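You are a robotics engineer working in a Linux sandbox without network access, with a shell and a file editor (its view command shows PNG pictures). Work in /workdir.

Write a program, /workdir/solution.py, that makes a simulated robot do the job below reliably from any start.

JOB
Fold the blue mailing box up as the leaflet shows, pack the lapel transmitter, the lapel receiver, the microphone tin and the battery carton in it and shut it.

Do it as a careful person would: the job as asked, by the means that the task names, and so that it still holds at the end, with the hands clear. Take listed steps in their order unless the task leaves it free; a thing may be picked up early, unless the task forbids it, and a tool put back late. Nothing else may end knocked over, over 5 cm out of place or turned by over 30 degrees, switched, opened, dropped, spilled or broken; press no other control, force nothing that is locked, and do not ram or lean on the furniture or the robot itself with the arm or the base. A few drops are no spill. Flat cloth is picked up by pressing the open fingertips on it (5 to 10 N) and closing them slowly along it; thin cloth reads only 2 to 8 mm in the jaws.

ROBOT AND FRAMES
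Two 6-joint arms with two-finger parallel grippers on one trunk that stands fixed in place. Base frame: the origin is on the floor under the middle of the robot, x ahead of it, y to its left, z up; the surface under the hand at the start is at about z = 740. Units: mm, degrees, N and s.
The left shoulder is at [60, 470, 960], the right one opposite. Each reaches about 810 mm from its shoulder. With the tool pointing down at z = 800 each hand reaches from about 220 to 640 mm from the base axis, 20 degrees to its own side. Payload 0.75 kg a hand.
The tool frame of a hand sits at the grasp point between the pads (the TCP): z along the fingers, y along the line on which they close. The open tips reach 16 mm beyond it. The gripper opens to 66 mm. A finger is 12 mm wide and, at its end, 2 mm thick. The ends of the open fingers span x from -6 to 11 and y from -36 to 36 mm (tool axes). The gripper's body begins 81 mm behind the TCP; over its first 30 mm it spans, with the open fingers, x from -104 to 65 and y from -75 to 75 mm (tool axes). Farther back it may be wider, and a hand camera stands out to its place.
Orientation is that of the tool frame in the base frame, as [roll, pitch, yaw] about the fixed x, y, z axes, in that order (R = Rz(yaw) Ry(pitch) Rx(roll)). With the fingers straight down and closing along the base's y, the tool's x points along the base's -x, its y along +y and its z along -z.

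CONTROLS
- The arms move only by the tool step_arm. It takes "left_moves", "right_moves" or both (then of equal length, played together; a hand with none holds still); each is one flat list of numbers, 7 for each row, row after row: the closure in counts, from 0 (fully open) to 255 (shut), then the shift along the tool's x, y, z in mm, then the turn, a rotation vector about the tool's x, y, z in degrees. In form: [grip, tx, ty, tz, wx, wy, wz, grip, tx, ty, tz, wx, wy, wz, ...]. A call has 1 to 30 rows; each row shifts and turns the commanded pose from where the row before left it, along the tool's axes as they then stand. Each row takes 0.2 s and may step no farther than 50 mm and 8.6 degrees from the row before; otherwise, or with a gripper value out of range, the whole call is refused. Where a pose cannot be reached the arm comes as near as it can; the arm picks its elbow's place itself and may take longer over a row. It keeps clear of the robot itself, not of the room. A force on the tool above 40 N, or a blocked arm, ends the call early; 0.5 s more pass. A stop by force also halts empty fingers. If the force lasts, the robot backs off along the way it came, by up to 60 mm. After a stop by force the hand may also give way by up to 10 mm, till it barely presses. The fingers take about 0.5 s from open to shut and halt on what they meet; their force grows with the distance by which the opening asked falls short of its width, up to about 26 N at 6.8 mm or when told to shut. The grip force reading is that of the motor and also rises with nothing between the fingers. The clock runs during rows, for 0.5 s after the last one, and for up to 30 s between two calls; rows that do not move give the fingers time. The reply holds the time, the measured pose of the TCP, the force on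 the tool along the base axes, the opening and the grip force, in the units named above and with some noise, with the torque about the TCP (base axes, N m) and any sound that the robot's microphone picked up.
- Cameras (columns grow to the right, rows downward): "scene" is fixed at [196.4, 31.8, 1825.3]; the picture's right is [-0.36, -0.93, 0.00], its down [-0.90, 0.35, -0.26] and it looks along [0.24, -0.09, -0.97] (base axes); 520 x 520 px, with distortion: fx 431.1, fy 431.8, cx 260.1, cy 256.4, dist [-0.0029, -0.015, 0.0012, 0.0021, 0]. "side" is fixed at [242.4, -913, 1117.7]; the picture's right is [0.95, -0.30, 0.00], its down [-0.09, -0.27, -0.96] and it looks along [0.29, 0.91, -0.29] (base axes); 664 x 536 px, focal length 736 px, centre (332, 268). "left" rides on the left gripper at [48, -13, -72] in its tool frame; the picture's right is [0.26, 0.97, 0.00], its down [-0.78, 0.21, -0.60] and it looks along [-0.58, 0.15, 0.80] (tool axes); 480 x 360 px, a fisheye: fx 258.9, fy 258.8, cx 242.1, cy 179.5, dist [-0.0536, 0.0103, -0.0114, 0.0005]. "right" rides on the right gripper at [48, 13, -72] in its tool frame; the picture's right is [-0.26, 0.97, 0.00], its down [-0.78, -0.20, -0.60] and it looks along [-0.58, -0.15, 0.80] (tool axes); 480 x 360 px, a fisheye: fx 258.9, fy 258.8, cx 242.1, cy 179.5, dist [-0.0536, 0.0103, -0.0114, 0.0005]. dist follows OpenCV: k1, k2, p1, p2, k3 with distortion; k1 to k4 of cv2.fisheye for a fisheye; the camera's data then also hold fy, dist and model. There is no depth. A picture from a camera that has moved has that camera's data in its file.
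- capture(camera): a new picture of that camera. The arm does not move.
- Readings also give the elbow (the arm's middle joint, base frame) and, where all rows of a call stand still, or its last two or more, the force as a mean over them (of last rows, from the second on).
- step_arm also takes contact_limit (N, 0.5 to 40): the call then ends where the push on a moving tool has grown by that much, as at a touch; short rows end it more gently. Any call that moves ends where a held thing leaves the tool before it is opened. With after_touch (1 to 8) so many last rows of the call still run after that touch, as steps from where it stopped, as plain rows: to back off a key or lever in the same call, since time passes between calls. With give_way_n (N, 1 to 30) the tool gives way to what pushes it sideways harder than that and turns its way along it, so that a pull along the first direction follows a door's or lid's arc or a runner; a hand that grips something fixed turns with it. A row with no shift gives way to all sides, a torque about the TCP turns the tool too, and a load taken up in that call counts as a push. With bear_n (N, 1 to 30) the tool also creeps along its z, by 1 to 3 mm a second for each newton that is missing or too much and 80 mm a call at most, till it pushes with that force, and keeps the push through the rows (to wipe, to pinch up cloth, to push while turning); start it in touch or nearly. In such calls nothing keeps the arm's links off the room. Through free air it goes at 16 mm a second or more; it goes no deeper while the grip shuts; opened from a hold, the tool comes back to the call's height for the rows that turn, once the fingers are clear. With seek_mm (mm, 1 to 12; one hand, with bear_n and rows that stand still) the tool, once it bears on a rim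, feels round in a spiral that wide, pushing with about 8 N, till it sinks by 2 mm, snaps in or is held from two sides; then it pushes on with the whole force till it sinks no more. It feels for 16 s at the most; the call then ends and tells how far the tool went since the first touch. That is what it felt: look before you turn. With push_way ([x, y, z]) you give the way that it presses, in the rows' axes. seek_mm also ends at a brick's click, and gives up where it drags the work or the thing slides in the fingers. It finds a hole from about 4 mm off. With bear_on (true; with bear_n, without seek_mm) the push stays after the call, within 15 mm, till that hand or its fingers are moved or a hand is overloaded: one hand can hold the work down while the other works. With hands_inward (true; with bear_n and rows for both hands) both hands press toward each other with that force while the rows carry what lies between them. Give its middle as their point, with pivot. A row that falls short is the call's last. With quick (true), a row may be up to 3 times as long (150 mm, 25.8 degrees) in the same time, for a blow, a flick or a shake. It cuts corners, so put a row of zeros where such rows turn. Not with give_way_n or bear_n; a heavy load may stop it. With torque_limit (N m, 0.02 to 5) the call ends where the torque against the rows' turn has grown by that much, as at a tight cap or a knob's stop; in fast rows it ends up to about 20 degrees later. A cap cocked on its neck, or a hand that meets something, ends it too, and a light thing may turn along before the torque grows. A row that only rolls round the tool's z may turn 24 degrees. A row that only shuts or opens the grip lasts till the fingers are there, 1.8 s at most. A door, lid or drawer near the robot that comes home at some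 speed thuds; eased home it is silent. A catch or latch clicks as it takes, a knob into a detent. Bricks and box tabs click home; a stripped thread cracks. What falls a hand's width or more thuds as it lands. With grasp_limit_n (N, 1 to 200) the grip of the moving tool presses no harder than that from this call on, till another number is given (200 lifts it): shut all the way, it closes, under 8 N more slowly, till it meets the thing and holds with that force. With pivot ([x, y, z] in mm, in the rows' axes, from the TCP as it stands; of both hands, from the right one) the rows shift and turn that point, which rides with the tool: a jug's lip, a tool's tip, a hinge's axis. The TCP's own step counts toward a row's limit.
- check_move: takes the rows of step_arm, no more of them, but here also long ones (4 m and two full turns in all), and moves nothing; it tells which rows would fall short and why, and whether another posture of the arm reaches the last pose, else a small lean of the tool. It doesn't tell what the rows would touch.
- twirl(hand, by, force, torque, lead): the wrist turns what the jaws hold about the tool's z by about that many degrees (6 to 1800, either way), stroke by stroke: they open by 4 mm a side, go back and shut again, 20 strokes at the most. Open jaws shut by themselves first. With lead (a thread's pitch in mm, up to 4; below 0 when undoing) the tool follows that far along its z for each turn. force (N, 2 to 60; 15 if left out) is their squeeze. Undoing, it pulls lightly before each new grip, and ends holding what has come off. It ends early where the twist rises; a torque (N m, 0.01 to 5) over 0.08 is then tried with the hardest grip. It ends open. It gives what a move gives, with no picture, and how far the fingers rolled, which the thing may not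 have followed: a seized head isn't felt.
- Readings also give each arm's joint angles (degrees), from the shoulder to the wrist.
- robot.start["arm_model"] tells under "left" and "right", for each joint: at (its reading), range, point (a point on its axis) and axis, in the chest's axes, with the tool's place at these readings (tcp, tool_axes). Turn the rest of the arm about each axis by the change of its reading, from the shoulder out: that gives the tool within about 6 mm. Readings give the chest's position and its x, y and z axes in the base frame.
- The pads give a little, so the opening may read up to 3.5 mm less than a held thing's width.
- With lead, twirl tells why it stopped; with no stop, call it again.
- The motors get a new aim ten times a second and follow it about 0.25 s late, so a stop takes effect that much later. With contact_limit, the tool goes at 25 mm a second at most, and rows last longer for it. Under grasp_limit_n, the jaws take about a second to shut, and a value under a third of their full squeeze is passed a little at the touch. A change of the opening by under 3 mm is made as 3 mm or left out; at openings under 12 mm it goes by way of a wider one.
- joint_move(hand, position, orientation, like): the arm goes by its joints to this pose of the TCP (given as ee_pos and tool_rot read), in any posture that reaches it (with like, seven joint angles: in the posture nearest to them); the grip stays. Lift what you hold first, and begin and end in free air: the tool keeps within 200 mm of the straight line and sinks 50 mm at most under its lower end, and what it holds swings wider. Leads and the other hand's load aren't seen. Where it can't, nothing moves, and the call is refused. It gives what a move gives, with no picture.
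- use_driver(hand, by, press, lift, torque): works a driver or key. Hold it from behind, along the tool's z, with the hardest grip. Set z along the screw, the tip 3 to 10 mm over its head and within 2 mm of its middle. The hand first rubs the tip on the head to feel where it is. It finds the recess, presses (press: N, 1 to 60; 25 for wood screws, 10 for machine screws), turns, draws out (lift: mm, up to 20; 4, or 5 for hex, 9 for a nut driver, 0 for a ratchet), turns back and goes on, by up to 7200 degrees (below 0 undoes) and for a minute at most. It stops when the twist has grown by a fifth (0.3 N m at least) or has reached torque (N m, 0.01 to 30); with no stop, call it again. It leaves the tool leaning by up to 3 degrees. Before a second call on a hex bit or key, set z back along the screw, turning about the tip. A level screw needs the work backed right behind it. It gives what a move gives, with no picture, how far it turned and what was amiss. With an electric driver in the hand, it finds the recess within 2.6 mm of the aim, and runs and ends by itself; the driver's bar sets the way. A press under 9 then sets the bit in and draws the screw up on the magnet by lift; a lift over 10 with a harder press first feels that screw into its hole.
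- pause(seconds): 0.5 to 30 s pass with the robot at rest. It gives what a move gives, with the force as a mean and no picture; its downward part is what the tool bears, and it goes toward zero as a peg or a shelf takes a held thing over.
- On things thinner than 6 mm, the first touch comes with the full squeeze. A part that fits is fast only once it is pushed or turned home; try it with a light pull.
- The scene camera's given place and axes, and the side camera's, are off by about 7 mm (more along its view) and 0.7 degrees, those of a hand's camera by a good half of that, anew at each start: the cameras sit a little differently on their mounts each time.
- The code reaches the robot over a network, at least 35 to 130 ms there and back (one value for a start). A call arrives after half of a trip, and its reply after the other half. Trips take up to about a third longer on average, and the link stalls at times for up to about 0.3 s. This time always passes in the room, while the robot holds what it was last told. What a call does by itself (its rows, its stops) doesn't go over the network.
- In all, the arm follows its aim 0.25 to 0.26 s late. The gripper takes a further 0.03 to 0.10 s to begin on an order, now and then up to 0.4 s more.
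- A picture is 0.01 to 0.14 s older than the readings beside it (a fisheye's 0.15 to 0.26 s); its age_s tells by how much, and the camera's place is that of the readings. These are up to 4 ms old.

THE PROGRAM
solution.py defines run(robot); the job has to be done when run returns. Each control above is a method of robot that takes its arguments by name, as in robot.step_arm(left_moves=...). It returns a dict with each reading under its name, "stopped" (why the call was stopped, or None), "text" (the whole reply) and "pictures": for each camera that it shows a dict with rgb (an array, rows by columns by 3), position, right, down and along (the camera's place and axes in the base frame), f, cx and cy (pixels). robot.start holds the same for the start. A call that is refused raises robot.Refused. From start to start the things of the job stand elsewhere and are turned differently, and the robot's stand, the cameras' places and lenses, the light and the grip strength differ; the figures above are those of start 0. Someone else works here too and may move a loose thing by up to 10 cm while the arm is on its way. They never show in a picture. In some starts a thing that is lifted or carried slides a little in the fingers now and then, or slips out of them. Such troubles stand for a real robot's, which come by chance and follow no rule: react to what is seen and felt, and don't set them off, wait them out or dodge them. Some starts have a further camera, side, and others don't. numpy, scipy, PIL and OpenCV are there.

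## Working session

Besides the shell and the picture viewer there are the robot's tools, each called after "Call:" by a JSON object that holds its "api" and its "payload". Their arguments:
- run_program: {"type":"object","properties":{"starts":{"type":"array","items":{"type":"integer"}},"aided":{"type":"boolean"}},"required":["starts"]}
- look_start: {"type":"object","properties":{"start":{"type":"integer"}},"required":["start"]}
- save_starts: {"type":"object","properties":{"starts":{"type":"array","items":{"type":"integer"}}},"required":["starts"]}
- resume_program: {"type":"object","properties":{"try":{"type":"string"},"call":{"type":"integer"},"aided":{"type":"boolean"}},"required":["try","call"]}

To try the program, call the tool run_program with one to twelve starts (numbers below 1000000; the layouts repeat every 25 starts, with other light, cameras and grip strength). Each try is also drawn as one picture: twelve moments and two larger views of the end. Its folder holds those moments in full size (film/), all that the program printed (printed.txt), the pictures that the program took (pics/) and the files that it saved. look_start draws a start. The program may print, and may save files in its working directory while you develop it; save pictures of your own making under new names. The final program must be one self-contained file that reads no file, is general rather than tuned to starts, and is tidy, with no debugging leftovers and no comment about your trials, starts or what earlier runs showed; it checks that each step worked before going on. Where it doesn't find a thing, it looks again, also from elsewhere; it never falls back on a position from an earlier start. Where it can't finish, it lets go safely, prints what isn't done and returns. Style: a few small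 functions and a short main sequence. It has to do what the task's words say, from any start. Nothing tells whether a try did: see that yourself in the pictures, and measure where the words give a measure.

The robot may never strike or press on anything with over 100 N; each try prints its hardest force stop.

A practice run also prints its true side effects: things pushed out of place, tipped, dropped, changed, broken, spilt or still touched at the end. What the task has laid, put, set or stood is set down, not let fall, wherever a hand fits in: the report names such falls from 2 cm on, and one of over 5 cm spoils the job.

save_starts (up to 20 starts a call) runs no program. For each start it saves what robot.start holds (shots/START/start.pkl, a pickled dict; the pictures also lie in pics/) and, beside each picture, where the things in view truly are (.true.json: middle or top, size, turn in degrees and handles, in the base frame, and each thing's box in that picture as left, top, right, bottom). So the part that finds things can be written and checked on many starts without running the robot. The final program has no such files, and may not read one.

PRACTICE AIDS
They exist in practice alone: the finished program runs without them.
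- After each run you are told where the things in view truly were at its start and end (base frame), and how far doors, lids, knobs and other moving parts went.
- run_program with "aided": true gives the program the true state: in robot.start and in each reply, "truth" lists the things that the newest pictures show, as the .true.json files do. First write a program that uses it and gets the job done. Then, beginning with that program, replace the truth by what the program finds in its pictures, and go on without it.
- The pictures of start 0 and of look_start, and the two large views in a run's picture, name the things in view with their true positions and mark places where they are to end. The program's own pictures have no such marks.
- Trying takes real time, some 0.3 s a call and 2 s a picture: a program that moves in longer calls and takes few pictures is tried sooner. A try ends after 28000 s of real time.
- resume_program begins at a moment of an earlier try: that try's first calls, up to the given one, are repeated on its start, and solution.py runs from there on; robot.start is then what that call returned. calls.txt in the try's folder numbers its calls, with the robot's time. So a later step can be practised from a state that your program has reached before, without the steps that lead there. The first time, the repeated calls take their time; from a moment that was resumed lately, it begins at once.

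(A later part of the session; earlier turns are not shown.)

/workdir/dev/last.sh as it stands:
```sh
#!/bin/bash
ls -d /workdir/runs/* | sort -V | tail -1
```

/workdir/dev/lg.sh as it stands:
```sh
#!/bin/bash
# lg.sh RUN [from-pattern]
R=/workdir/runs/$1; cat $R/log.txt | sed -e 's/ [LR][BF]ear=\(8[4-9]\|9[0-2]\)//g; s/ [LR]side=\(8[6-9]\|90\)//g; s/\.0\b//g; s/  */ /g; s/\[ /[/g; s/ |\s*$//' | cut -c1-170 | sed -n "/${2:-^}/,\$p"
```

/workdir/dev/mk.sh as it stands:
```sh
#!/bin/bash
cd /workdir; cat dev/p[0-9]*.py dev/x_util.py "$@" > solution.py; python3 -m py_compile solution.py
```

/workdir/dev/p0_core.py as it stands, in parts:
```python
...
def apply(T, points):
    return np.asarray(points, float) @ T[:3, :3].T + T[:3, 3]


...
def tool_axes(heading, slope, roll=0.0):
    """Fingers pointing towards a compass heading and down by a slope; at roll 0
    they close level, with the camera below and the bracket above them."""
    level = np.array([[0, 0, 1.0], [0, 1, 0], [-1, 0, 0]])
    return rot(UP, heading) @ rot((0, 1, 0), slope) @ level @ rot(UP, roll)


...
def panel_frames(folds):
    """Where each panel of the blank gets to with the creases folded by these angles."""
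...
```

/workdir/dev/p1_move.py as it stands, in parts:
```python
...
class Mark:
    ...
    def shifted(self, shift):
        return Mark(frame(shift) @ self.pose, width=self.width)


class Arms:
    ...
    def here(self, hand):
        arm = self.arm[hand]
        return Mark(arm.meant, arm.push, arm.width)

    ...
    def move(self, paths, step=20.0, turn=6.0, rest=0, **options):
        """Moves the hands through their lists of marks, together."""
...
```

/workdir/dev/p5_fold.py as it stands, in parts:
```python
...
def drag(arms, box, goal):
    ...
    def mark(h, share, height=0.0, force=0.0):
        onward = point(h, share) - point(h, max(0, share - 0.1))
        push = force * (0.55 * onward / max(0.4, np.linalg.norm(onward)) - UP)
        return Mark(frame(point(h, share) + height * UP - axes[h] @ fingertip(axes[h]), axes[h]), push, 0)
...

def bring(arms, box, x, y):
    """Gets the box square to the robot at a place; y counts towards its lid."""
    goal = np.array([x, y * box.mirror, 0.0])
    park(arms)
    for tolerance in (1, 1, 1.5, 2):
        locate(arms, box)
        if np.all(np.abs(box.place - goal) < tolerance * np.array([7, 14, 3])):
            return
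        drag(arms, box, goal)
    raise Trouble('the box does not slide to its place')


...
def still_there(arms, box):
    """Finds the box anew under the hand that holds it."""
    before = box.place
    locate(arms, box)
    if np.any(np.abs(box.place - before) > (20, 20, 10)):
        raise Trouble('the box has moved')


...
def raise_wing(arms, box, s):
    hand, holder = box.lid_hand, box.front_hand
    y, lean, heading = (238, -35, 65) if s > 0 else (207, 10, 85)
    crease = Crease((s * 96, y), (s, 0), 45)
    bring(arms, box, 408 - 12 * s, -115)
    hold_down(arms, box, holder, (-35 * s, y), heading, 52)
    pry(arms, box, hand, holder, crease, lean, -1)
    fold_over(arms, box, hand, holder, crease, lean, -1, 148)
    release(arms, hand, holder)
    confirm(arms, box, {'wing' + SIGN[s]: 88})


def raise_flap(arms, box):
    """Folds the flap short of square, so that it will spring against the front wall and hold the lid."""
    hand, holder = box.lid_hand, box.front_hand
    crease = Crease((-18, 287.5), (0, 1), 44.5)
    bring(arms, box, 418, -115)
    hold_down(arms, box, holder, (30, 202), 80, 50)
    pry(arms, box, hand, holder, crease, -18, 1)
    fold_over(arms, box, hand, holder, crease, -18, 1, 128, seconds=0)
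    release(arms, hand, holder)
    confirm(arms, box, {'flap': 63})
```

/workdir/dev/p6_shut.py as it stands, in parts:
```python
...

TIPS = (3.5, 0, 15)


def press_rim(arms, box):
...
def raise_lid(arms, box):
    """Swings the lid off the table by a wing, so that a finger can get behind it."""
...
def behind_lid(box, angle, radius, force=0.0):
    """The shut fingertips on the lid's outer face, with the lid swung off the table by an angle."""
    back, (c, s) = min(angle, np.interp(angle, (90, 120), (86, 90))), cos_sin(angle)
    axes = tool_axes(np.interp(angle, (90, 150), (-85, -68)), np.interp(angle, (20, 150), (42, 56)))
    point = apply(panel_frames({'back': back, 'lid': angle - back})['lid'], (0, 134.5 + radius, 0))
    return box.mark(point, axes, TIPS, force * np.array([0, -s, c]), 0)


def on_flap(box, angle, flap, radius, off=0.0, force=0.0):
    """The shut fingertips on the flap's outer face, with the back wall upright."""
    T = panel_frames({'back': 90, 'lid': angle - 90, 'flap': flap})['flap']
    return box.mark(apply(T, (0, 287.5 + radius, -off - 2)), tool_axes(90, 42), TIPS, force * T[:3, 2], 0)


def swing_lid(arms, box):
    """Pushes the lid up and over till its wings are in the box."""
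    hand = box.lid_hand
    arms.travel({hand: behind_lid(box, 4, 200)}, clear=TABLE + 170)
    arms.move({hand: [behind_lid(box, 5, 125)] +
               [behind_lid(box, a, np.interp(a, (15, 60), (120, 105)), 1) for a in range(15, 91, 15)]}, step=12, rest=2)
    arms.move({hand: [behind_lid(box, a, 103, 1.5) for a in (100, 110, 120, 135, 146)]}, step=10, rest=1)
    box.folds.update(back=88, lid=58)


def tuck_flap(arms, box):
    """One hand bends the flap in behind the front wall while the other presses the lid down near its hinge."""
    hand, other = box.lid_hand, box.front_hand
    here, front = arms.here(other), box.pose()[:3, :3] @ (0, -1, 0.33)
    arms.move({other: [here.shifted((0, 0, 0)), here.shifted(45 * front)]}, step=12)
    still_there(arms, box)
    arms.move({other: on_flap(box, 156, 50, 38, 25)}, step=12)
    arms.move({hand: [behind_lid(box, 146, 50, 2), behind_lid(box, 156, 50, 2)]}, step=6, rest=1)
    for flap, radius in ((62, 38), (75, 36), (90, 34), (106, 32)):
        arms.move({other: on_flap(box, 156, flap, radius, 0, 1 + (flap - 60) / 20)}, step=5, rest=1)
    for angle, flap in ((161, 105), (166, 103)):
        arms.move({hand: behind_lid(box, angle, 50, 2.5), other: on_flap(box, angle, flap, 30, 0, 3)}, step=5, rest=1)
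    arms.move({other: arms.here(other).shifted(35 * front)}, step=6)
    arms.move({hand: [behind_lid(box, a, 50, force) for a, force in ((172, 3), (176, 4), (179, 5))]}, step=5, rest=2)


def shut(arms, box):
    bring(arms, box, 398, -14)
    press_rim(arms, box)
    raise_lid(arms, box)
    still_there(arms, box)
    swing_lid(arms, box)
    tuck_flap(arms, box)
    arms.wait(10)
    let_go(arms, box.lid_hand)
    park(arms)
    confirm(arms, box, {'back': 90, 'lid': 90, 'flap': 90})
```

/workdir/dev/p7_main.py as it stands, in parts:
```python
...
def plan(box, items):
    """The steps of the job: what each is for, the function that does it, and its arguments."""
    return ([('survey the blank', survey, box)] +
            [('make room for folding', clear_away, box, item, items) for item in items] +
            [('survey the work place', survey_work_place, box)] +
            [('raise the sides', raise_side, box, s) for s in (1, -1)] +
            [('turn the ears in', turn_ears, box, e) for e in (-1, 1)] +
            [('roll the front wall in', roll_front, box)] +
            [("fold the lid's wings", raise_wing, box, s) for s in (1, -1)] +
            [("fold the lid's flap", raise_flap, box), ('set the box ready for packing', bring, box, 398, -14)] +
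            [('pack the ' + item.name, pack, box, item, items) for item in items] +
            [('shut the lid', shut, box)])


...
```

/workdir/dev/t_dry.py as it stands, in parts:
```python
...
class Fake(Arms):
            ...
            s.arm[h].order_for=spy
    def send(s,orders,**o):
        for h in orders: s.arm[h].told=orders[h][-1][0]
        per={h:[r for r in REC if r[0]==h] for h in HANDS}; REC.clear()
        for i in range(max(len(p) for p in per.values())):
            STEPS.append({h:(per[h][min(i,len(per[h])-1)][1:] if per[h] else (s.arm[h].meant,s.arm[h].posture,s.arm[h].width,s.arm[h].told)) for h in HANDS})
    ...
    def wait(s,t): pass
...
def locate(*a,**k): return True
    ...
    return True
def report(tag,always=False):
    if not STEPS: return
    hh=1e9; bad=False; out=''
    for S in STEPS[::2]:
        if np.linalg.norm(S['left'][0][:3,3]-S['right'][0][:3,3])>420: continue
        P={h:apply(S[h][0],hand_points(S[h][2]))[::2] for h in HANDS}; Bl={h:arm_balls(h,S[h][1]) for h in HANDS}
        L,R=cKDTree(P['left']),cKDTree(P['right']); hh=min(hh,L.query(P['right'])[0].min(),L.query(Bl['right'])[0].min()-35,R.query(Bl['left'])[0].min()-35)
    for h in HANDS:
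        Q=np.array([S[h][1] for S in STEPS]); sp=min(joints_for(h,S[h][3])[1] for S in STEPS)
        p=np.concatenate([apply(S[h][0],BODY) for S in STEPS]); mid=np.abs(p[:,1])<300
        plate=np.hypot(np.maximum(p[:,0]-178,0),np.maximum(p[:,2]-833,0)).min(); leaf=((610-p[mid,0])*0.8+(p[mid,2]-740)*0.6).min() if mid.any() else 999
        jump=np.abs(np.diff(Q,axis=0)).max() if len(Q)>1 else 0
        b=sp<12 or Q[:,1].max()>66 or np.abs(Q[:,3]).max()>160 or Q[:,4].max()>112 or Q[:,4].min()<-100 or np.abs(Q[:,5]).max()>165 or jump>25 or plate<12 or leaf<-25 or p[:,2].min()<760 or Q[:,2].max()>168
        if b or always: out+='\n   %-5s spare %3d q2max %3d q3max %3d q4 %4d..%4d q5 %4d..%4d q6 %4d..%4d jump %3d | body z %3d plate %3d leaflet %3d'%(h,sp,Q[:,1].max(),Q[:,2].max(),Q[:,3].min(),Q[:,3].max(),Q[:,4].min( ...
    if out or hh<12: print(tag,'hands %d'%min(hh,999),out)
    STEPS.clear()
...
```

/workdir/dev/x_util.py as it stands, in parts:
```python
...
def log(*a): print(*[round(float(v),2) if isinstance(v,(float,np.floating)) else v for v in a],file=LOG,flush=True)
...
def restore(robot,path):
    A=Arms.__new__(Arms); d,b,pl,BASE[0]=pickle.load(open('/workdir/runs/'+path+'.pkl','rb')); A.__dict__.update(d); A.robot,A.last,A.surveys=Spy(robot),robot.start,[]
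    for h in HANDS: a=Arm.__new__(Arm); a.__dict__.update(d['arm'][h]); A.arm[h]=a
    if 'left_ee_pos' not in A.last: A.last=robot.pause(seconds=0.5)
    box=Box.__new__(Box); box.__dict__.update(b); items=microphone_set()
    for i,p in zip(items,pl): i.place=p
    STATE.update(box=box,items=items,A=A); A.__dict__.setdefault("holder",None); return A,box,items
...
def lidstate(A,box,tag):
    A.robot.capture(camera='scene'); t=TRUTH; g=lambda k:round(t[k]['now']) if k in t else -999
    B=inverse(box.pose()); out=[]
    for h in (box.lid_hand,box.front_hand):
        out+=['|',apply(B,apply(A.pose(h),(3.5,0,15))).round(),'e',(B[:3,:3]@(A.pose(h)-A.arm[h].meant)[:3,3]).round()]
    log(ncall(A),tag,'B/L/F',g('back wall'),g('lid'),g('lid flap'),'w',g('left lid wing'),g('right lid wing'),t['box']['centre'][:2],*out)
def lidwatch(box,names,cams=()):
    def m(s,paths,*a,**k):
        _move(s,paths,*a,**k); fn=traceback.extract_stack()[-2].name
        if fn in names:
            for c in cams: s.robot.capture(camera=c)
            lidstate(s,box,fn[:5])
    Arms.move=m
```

```bash
cd /workdir; python3 - <<'EOF'
s=open('dev/p6_shut.py').read()
a=s.index('def on_flap'); b=s.index('def swing_lid')
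s=s[:a]+'''def shoehorn(box, angle, flap, force=0.0, off=0.0):
    """The shut fingers, with the back of one all but upright against the flap's free edge."""
    _, y, z = apply(panel_frames({'back': 90, 'lid': angle - 90, 'flap': flap})['flap'], (0, 332, 0))
    return box.mark((0, y - off, max(z - 15, 59)), tool_axes(90, 58, 90), TIPS, (0, force, 0), 0)


'''+s[b:]
a=s.index('    arms.move({other: on_flap(box, 156, 50'); b=s.index('def shut')
s=s[:a]+'''    arms.move({other: shoehorn(box, 156, 55, off=25)}, step=12)
    arms.move({hand: [behind_lid(box, 146, 75, 1.5), behind_lid(box, 156, 75, 2)]}, step=6, rest=1)
    arms.move({other: [shoehorn(box, 156, flap, (flap - 55) / 13) for flap in (55, 65, 78, 92, 106)]}, step=5, rest=2)
    for angle, flap in ((160, 106), (163, 106), (166, 105)):
        arms.move({hand: behind_lid(box, angle, 75, 4), other: shoehorn(box, angle, flap, 4)}, step=5, rest=1)
    arms.move({other: arms.here(other).shifted(35 * front)}, step=6)
    arms.move({hand: [behind_lid(box, a, 75, force) for a, force in ((172, 3), (176, 4), (179, 5))]}, step=5, rest=2)


'''+s[b:]
s=s.replace('''    bring(arms, box, 398, -14)
    press_rim(arms, box)
    raise_lid(arms, box)
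    still_there(arms, box)
''','''    if 'back' not in box.folds:
        bring(arms, box, *PACKING_PLACE, slack=3)
    locate(arms, box)
    press_rim(arms, box)
    if 'back' not in box.folds:
        raise_lid(arms, box)
    still_there(arms, box)
''').replace("TIPS = (3.5, 0, 15)\n","TIPS = (3.5, 0, 15)\nPACKING_PLACE = (398, -14)\n")
s=s.replace('''    arms.wait(10)
''','''    arms.wait(10)
    box.folds.update(back=77, lid=52)
''')
open('dev/p6_shut.py','w').write(s)
def sub(path, a, b):
    s=open(path).read(); assert s.count(a)==1, (path,a[:50],s.count(a)); open(path,'w').write(s.replace(a,b))
sub('dev/p7_main.py','bring, box, 398, -14)','bring, box, *PACKING_PLACE)')
sub('dev/p5_fold.py','def bring(arms, box, x, y):','def bring(arms, box, x, y, slack=1):')
sub('dev/p5_fold.py','< tolerance * np.array','< slack * tolerance * np.array')
sub('dev/p5_fold.py','0.55 * onward','0.7 * onward')
sub('dev/p5_fold.py','408 - 12 * s, -115)','406 - 10 * s, -135)')
sub('dev/p5_fold.py','418, -115)','416, -135)')
sub('dev/p5_fold.py','-18, 1, 128, seconds=0)','-18, 1, 121, seconds=0)')
sub('dev/p5_fold.py',"{'flap': 63}","{'flap': 58}")
sub('dev/t_dry.py',"def send(s,orders,**o):","def send(s,orders,**o):\n        s.last=dict(s.last,stopped=None)")
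sub('dev/t_dry.py',"if out or hh<12:","if out or hh<12 or os.environ.get('V'):")
sub('dev/t_dry.py',"def report(tag,always=False):","def report(tag,always=os.environ.get('V')):")
EOF
V=1 python3 dev/t_dry.py 11:20 10 | grep -v "pack" | grep -A2 "wing\|flap\|shut" | cut -c1-150
```

```text
10 raise_wing [1] hands 31 
   left  spare  45 q2max  59 q3max 138 q4    0..  46 q5   24..  72 q6  -24.. 108 jump   6 | body z  23 plate 125 leaflet  45
   right spare  80 q2max  53 q3max 138 q4    0..  12 q5   16..  70 q6  -28..   3 jump   5 | body z  30 plate  86 leaflet 187
10 raise_wing [-1] hands 16 
   left  spare 119 q2max  42 q3max 138 q4  -19..   6 q5   26..  70 q6  -25..   3 jump   4 | body z  60 plate  26 leaflet 170
   right spare  38 q2max  62 q3max 138 q4    0..  36 q5   20..  70 q6  -61..   3 jump   5 | body z  30 plate 139 leaflet 119
10 raise_flap [] hands 27 
   left  spare 193 q2max  29 q3max 138 q4   -9..   0 q5   12..  70 q6    3..  57 jump   5 | body z  56 plate 136 leaflet 185
   right spare  56 q2max  58 q3max 138 q4    0..  41 q5   30..  70 q6  -62..   3 jump   5 | body z  26 plate 179 leaflet 127
--
10 shut [] hands 48 
   left  spare  92 q2max  38 q3max 138 q4  -11..  85 q5   21..  87 q6 -150..   3 jump  11 | body z  23 plate  55 leaflet 190
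   right spare 162 q2max  33 q3max 138 q4    0..  68 q5   35..  70 q6 -113..   5 jump   7 | body z  77 plate 153 leaflet 162
```

```bash
cd /workdir; cat > dev/e2.py <<'EOF'
VERBOSE[0]=2
def run(robot):
    A,box,items=restore(robot,'072_start13/c476')
    lidwatch(box,('tuck_flap','let_go'),())
    try: shut(A,box)
    except Trouble as e: log(e)
    for i in range(3):
        A.wait(30); lidstate(A,box,'later')
EOF
dev/mk.sh dev/e2.py
```

```text
(no output)
```

Call:
{"api": "resume_program", "payload": {"try": "072_start13", "call": 476, "aided": true}}

```text
start 13: the program ran to its end; ended at 1198 s after 44 calls; force stops 0; side effects: none; picture: runs/074_start13/film.png
truly, at the start (base frame, mm): blue mailing box middle [452.0, 107.0, 741.0], turned 154.0 degrees; lapel transmitter middle [563.0, -224.0, 750.0], turned 60.0 degrees; blue mailing box inside top [451.0, 105.0, 743.0], turned 154.0 degrees; lapel receiver middle [399.0, -309.0, 750.0], turned 68.0 degrees; microphone tin middle [367.0, 455.0, 749.0], turned -19.0 degrees; battery carton middle [581.0, 460.0, 748.0], turned 91.0 degrees; blue mailing box lid middle [360.0, -84.0, 741.0], turned to 0.0 degrees (shut 90.0, open 0.0); blue mailing box back wall middle [405.0, 9.0, 741.0], turned to -0.0 degrees (shut 90.0, open 0.0); blue mailing box right lid wing middle [253.0, -36.0, 741.0], turned to 0.0 degrees (shut 90.0, open 0.0); blue mailing box right back ear middle [290.0, 65.0, 741.0], turned to 0.0 degrees (shut 90.0, open 0.0); blue mailing box lid flap middle [317.0, -172.0, 741.0], turned to 0.0 degrees (shut 90.0, open 0.0); blue mailing box left lid wing middle [464.0, -137.0, 741.0], turned to 0.0 degrees (shut 90.0, open 0.0); blue mailing box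 left back ear middle [520.0, -46.0, 741.0], turned to 0.0 degrees (shut 90.0, open 0.0); blue mailing box right front ear middle [383.0, 259.0, 741.0], turned to -0.0 degrees (shut 90.0, open 0.0); blue mailing box right side middle [336.0, 162.0, 741.0], turned to 0.0 degrees (shut 90.0, open 0.0); blue mailing box front wall middle [499.0, 204.0, 741.0], turned to -0.0 degrees (shut 90.0, open 0.0)
truly, at the end (base frame, mm): blue mailing box middle [405.0, 18.0, 741.0], turned 179.0 degrees; lapel transmitter middle [437.0, 0.0, 753.0], turned 93.0 degrees; blue mailing box inside top [405.0, 16.0, 743.0], turned 179.0 degrees; lapel receiver middle [354.0, -1.0, 753.0], turned 92.0 degrees; microphone tin middle [445.0, 58.0, 752.0], turned -107.0 degrees; battery carton middle [361.0, 62.0, 751.0], turned 0.0 degrees; blue mailing box right front ear middle [334.0, 97.0, 768.0], turned to 89.6 degrees (shut 90.0, open 0.0); blue mailing box wall top middle [406.0, 97.0, 795.0], turned to 89.5 degrees (shut 90.0, open 0.0); blue mailing box front wall middle [406.0, 100.0, 768.0], turned to 89.5 degrees (shut 90.0, open 0.0); blue mailing box lid flap middle [406.0, 88.0, 787.0], turned to 90.9 degrees (shut 90.0, open 0.0); blue mailing box inner wall middle [406.0, 93.0, 769.0], turned to 89.7 degrees (shut 90.0, open 0.0); blue mailing box right back ear middle [332.0, -60.0, 768.0], turned to 89.4 degrees (shut 90.0, open 0.0)
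truly, parts that move: blue mailing box lid turns from 90 (shut) to 0 (open) degrees: 0 at the start, -1.5 to 87.5 on the way, 87.5 at the end; blue mailing box back wall turns from 90 (shut) to 0 (open) degrees: -0 at the start, -0 to 90.5 on the way, 87.2 at the end; blue mailing box right lid wing turns from 90 (shut) to 0 (open) degrees: 0 at the start, 0 to 90.6 on the way, 89.7 at the end; blue mailing box right back ear turns from 90 (shut) to 0 (open) degrees: 0 at the start, 0 to 89.4 on the way, 89.4 at the end; blue mailing box lid flap turns from 90 (shut) to 0 (open) degrees: 0 at the start, 0 to 109.6 on the way, 90.9 at the end; blue mailing box left lid wing turns from 90 (shut) to 0 (open) degrees: 0 at the start, 0 to 88 on the way, 88 at the end; blue mailing box left back ear turns from 90 (shut) to 0 (open) degrees: 0 at the start, 0 to 84.6 on the way, 84.6 at the end; blue mailing box right front ear turns from 90 (shut) to 0 (open) degrees: -0 at the start, -0 to 89.8 on the way, 89.6 at the end
```

```bash
cd /workdir; dev/lg.sh $(basename $(dev/last.sh)) | cut -c1-150 | head -70
```

```text
 fit scene [406.2 17.6 -1.4] err [3.2 1.6 -0.7] side+=93 side-=92 front=91 rim=86 inner=89 wing+=88 wing-=88 flap=64 | [403, 16] 179 Fw=90 inw=90 Lwin
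 fit scene [406.3 17.6 -1.4] err [3.3 1.6 -0.7] side+=93 side-=91 front=91 rim=86 inner=89 wing+=89 wing-=89 flap=64 | [403, 16] 179 Fw=90 inw=90 Lwin
 fit scene [407.1 17.5 -1.4] err [4.1 1.5 -0.6] side+=94 side-=90 front=91 rim=87 inner=89 wing+=90 wing-=88 flap=63 back=10 | [403, 16] 179 Fw=90 inw
492 tuck_ B/L/F 90 57 62 w 88 90 [403, 16] | [-0. -2. 112.] e [-0. 1. -1.] | [-2. -119. 75.] e [-1. -1. 1.]
 fit scene [407. 14.2 -2. ] err [4. -1.8 -1.3] side+=91 side-=86 front=88 rim=89 inner=90 wing+=88 wing-=88 flap=65 back=93 lid=56 | [403, 16] 179 Bw=
495 tuck_ B/L/F 90 57 62 w 88 90 [403, 16] | [-0. -6. 112.] e [-0. 1. -1.] | [1. -124. 79.] e [1. -2. -1.]
497 tuck_ B/L/F 90 66 62 w 88 90 [403, 16] | [-1. 13. 87.] e [-1. -0. 1.] | [1. -124. 79.] e [1. -2. -1.]
499 tuck_ B/L/F 90 67 105 w 88 90 [403, 16] | [-1. 13. 87.] e [-1. -1. 1.] | [-1. -66. 58.] e [-1. -1. -1.]
501 tuck_ B/L/F 90 69 107 w 88 90 [403, 16] | [-1. 11. 84.] e [-1. 0. 3.] | [-1. -67. 57.] e [-1. 0. -1.]
503 tuck_ B/L/F 90 76 109 w 88 90 [403, 16] | [-1. 10. 77.] e [-1. -0. -1.] | [-1. -66. 57.] e [-1. 0. -1.]
505 tuck_ B/L/F 89 79 110 w 88 90 [403, 16] | [-1. 10. 74.] e [-1. 1. 0.] | [-1. -67. 57.] e [-1. 1. -2.]
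507 tuck_ B/L/F 89 80 95 w 88 90 [403, 16] | [-1. 10. 73.] e [-1. 1. -1.] | [-0. -103. 70.] e [0. -1. -0.]
509 tuck_ B/L/F 90 86 94 w 88 90 [404, 17] | [-0. 5. 64.] e [-0. -1. 7.] | [-0. -103. 70.] e [-0. -1. -0.]
512 let_g B/L/F 87 88 91 w 88 90 [405, 18] | [-2. 8. 128.] e [-2. 1. 1.] | [-1. -104. 71.] e [-1. -2. 1.]
 fit scene [407.4 16.4 -1.4] err [2.4 -1.6 -0.7] side+=90 side-=86 front=88 rim=87 inner=90 wing+=88 wing-=88 flap=90 back=90 lid=90 | [405, 18] 179 F
516 later B/L/F -999 -999 91 w -999 -999 [405, 18] | [-152. 481. 192.] e [-3. 0. -3.] | [-176. -440. 191.] e [-4. -1. -4.]
518 later B/L/F -999 -999 91 w -999 -999 [405, 18] | [-153. 481. 192.] e [-4. 1. -3.] | [-176. -440. 191.] e [-4. -1. -4.]
520 later B/L/F -999 -999 91 w -999 -999 [405, 18] | [-153. 481. 192.] e [-4. 1. -3.] | [-176. -440. 191.] e [-4. -1. -4.]
```

```bash
cd /workdir; ls; ls dev; wc -l dev/p*.py; cat dev/p6_shut.py dev/p7_main.py
```

```text
__pycache__
dev
pics
runs
shots
solution.py
start0
base0.py
c1.py
cam0.py
e1.py
e2.py
e3.py
fl.py
last.sh
lg.sh
mk.sh
mont.py
old
old2
old3
p0_core.py
p1_move.py
p2_see.py
p3_calib.py
p4_items.py
p5_fold.py
p6_shut.py
p7_main.py
t_ba.py
t_ba2.py
t_cal2.py
t_calib.py
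t_check.py
t_col.py
t_dry.py
t_lay.py
t_outline.py
t_see.py
t_sysid.py
t_sysid2.py
t_top.py
x_roll.py
x_util.py
  274 dev/p0_core.py
  234 dev/p1_move.py
  249 dev/p2_see.py
   61 dev/p3_calib.py
  196 dev/p4_items.py
  275 dev/p5_fold.py
   84 dev/p6_shut.py
   43 dev/p7_main.py
 1416 total


# ---------------------------------------------------------------- shutting

TIPS = (3.5, 0, 15)
PACKING_PLACE = (398, -14)


def press_rim(arms, box):
    axes = tool_axes(90, 48)
    tip, hand = fingertip(axes), box.front_hand
    arms.holder = hand
    arms.travel({hand: box.mark((0, -77, 80), axes, tip, width=40)})
    arms.move({hand: [box.mark((0, -77, 59), axes, tip), box.mark((0, -77, 56), axes, tip, -4 * UP)]}, step=6, rest=1)
    arms.move({hand: box.mark((0, -77, 56), axes, tip, (0, 2, -18))}, rest=2)


def raise_lid(arms, box):
    """Swings the lid off the table by a wing, so that a finger can get behind it."""
    def on_wing(back, width, off=0.0):
        T, axes = panel_frames({'back': back})['lid'], tool_axes(-90, 59)
        return box.mark(apply(T, (-96, 195, 20) - off * axes[:, 2]), T[:3, :3] @ axes, TIPS, width=width)
    hand = box.lid_hand
    arms.travel({hand: on_wing(0, 34, 50)})
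    arms.move({hand: [on_wing(0, 34), on_wing(0, 0)]}, step=10, rest=3)
    arms.move({hand: [on_wing(a, 0) for a in range(5, 56, 5)]}, step=10, rest=5)
    arms.move({hand: [on_wing(a, 0) for a in (46, 37, 28)] + [on_wing(28, 34)] * 2 + [on_wing(28, 34, 50)]}, step=12)
    box.folds['back'] = 22


def behind_lid(box, angle, radius, force=0.0):
    """The shut fingertips on the lid's outer face, with the lid swung off the table by an angle."""
    back, (c, s) = min(angle, np.interp(angle, (90, 120), (86, 90))), cos_sin(angle)
    axes = tool_axes(np.interp(angle, (90, 150), (-85, -68)), np.interp(angle, (20, 150), (42, 56)))
    point = apply(panel_frames({'back': back, 'lid': angle - back})['lid'], (0, 134.5 + radius, 0))
    return box.mark(point, axes, TIPS, force * np.array([0, -s, c]), 0)


def shoehorn(box, angle, flap, force=0.0, off=0.0):
    """The shut fingers, with the back of one all but upright against the flap's free edge."""
    _, y, z = apply(panel_frames({'back': 90, 'lid': angle - 90, 'flap': flap})['flap'], (0, 332, 0))
    return box.mark((0, y - off, max(z - 15, 59)), tool_axes(90, 58, 90), TIPS, (0, force, 0), 0)


def swing_lid(arms, box):
    """Pushes the lid up and over till its wings are in the box."""
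    hand = box.lid_hand
    arms.travel({hand: behind_lid(box, 4, 200)}, clear=TABLE + 170)
    arms.move({hand: [behind_lid(box, 5, 125)] +
               [behind_lid(box, a, np.interp(a, (15, 60), (120, 105)), 1) for a in range(15, 91, 15)]}, step=12, rest=2)
    arms.move({hand: [behind_lid(box, a, 103, 1.5) for a in (100, 110, 120, 135, 146)]}, step=10, rest=1)
    box.folds.update(back=88, lid=58)


def tuck_flap(arms, box):
    """One hand bends the flap in behind the front wall while the other presses the lid down near its hinge."""
    hand, other = box.lid_hand, box.front_hand
    here, front = arms.here(other), box.pose()[:3, :3] @ (0, -1, 0.33)
    arms.move({other: [here.shifted((0, 0, 0)), here.shifted(45 * front)]}, step=12)
    still_there(arms, box)
    arms.move({other: shoehorn(box, 156, 55, off=25)}, step=12)
    arms.move({hand: [behind_lid(box, 146, 75, 1.5), behind_lid(box, 156, 75, 2)]}, step=6, rest=1)
    arms.move({other: [shoehorn(box, 156, flap, (flap - 55) / 13) for flap in (55, 65, 78, 92, 106)]}, step=5, rest=2)
    for angle, flap in ((160, 106), (163, 106), (166, 105)):
        arms.move({hand: behind_lid(box, angle, 75, 4), other: shoehorn(box, angle, flap, 4)}, step=5, rest=1)
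    arms.move({other: arms.here(other).shifted(35 * front)}, step=6)
    arms.move({hand: [behind_lid(box, a, 75, force) for a, force in ((172, 3), (176, 4), (179, 5))]}, step=5, rest=2)


def shut(arms, box):
    if 'back' not in box.folds:
        bring(arms, box, *PACKING_PLACE, slack=3)
    locate(arms, box)
    press_rim(arms, box)
    if 'back' not in box.folds:
        raise_lid(arms, box)
    still_there(arms, box)
    swing_lid(arms, box)
    tuck_flap(arms, box)
    arms.wait(10)
    box.folds.update(back=77, lid=52)
    let_go(arms, box.lid_hand)
    park(arms)
    confirm(arms, box, {'back': 90, 'lid': 90, 'flap': 90})


# ---------------------------------------------------------------- the job

def attempt(arms, step, *arguments):
    """Runs a step, and after any trouble gets the hands clear and tries it again."""
    for tries_left in (2, 1, 0):
        try:
            return step(arms, *arguments)
        except (Trouble, arms.robot.Refused) as trouble:
            retreat(arms)
            if not tries_left:
                raise Trouble(trouble)


def survey_work_place(arms, box):
    bring(arms, box, 390, -80)
    survey(arms, box)


def plan(box, items):
    """The steps of the job: what each is for, the function that does it, and its arguments."""
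    return ([('survey the blank', survey, box)] +
            [('make room for folding', clear_away, box, item, items) for item in items] +
            [('survey the work place', survey_work_place, box)] +
            [('raise the sides', raise_side, box, s) for s in (1, -1)] +
            [('turn the ears in', turn_ears, box, e) for e in (-1, 1)] +
            [('roll the front wall in', roll_front, box)] +
            [("fold the lid's wings", raise_wing, box, s) for s in (1, -1)] +
            [("fold the lid's flap", raise_flap, box), ('set the box ready for packing', bring, box, *PACKING_PLACE)] +
            [('pack the ' + item.name, pack, box, item, items) for item in items] +
            [('shut the lid', shut, box)])


def run(robot):
    arms, steps = Arms(robot), [('the whole job',)]
    try:
        steps = plan(attempt(arms, find_blank), microphone_set())
        while steps:
            attempt(arms, *steps[0][1:])
            steps.pop(0)
    except Trouble as trouble:
        print('Stopped: %s. Not done: %s.' % (trouble, ', '.join(dict.fromkeys(step[0] for step in steps))))
```

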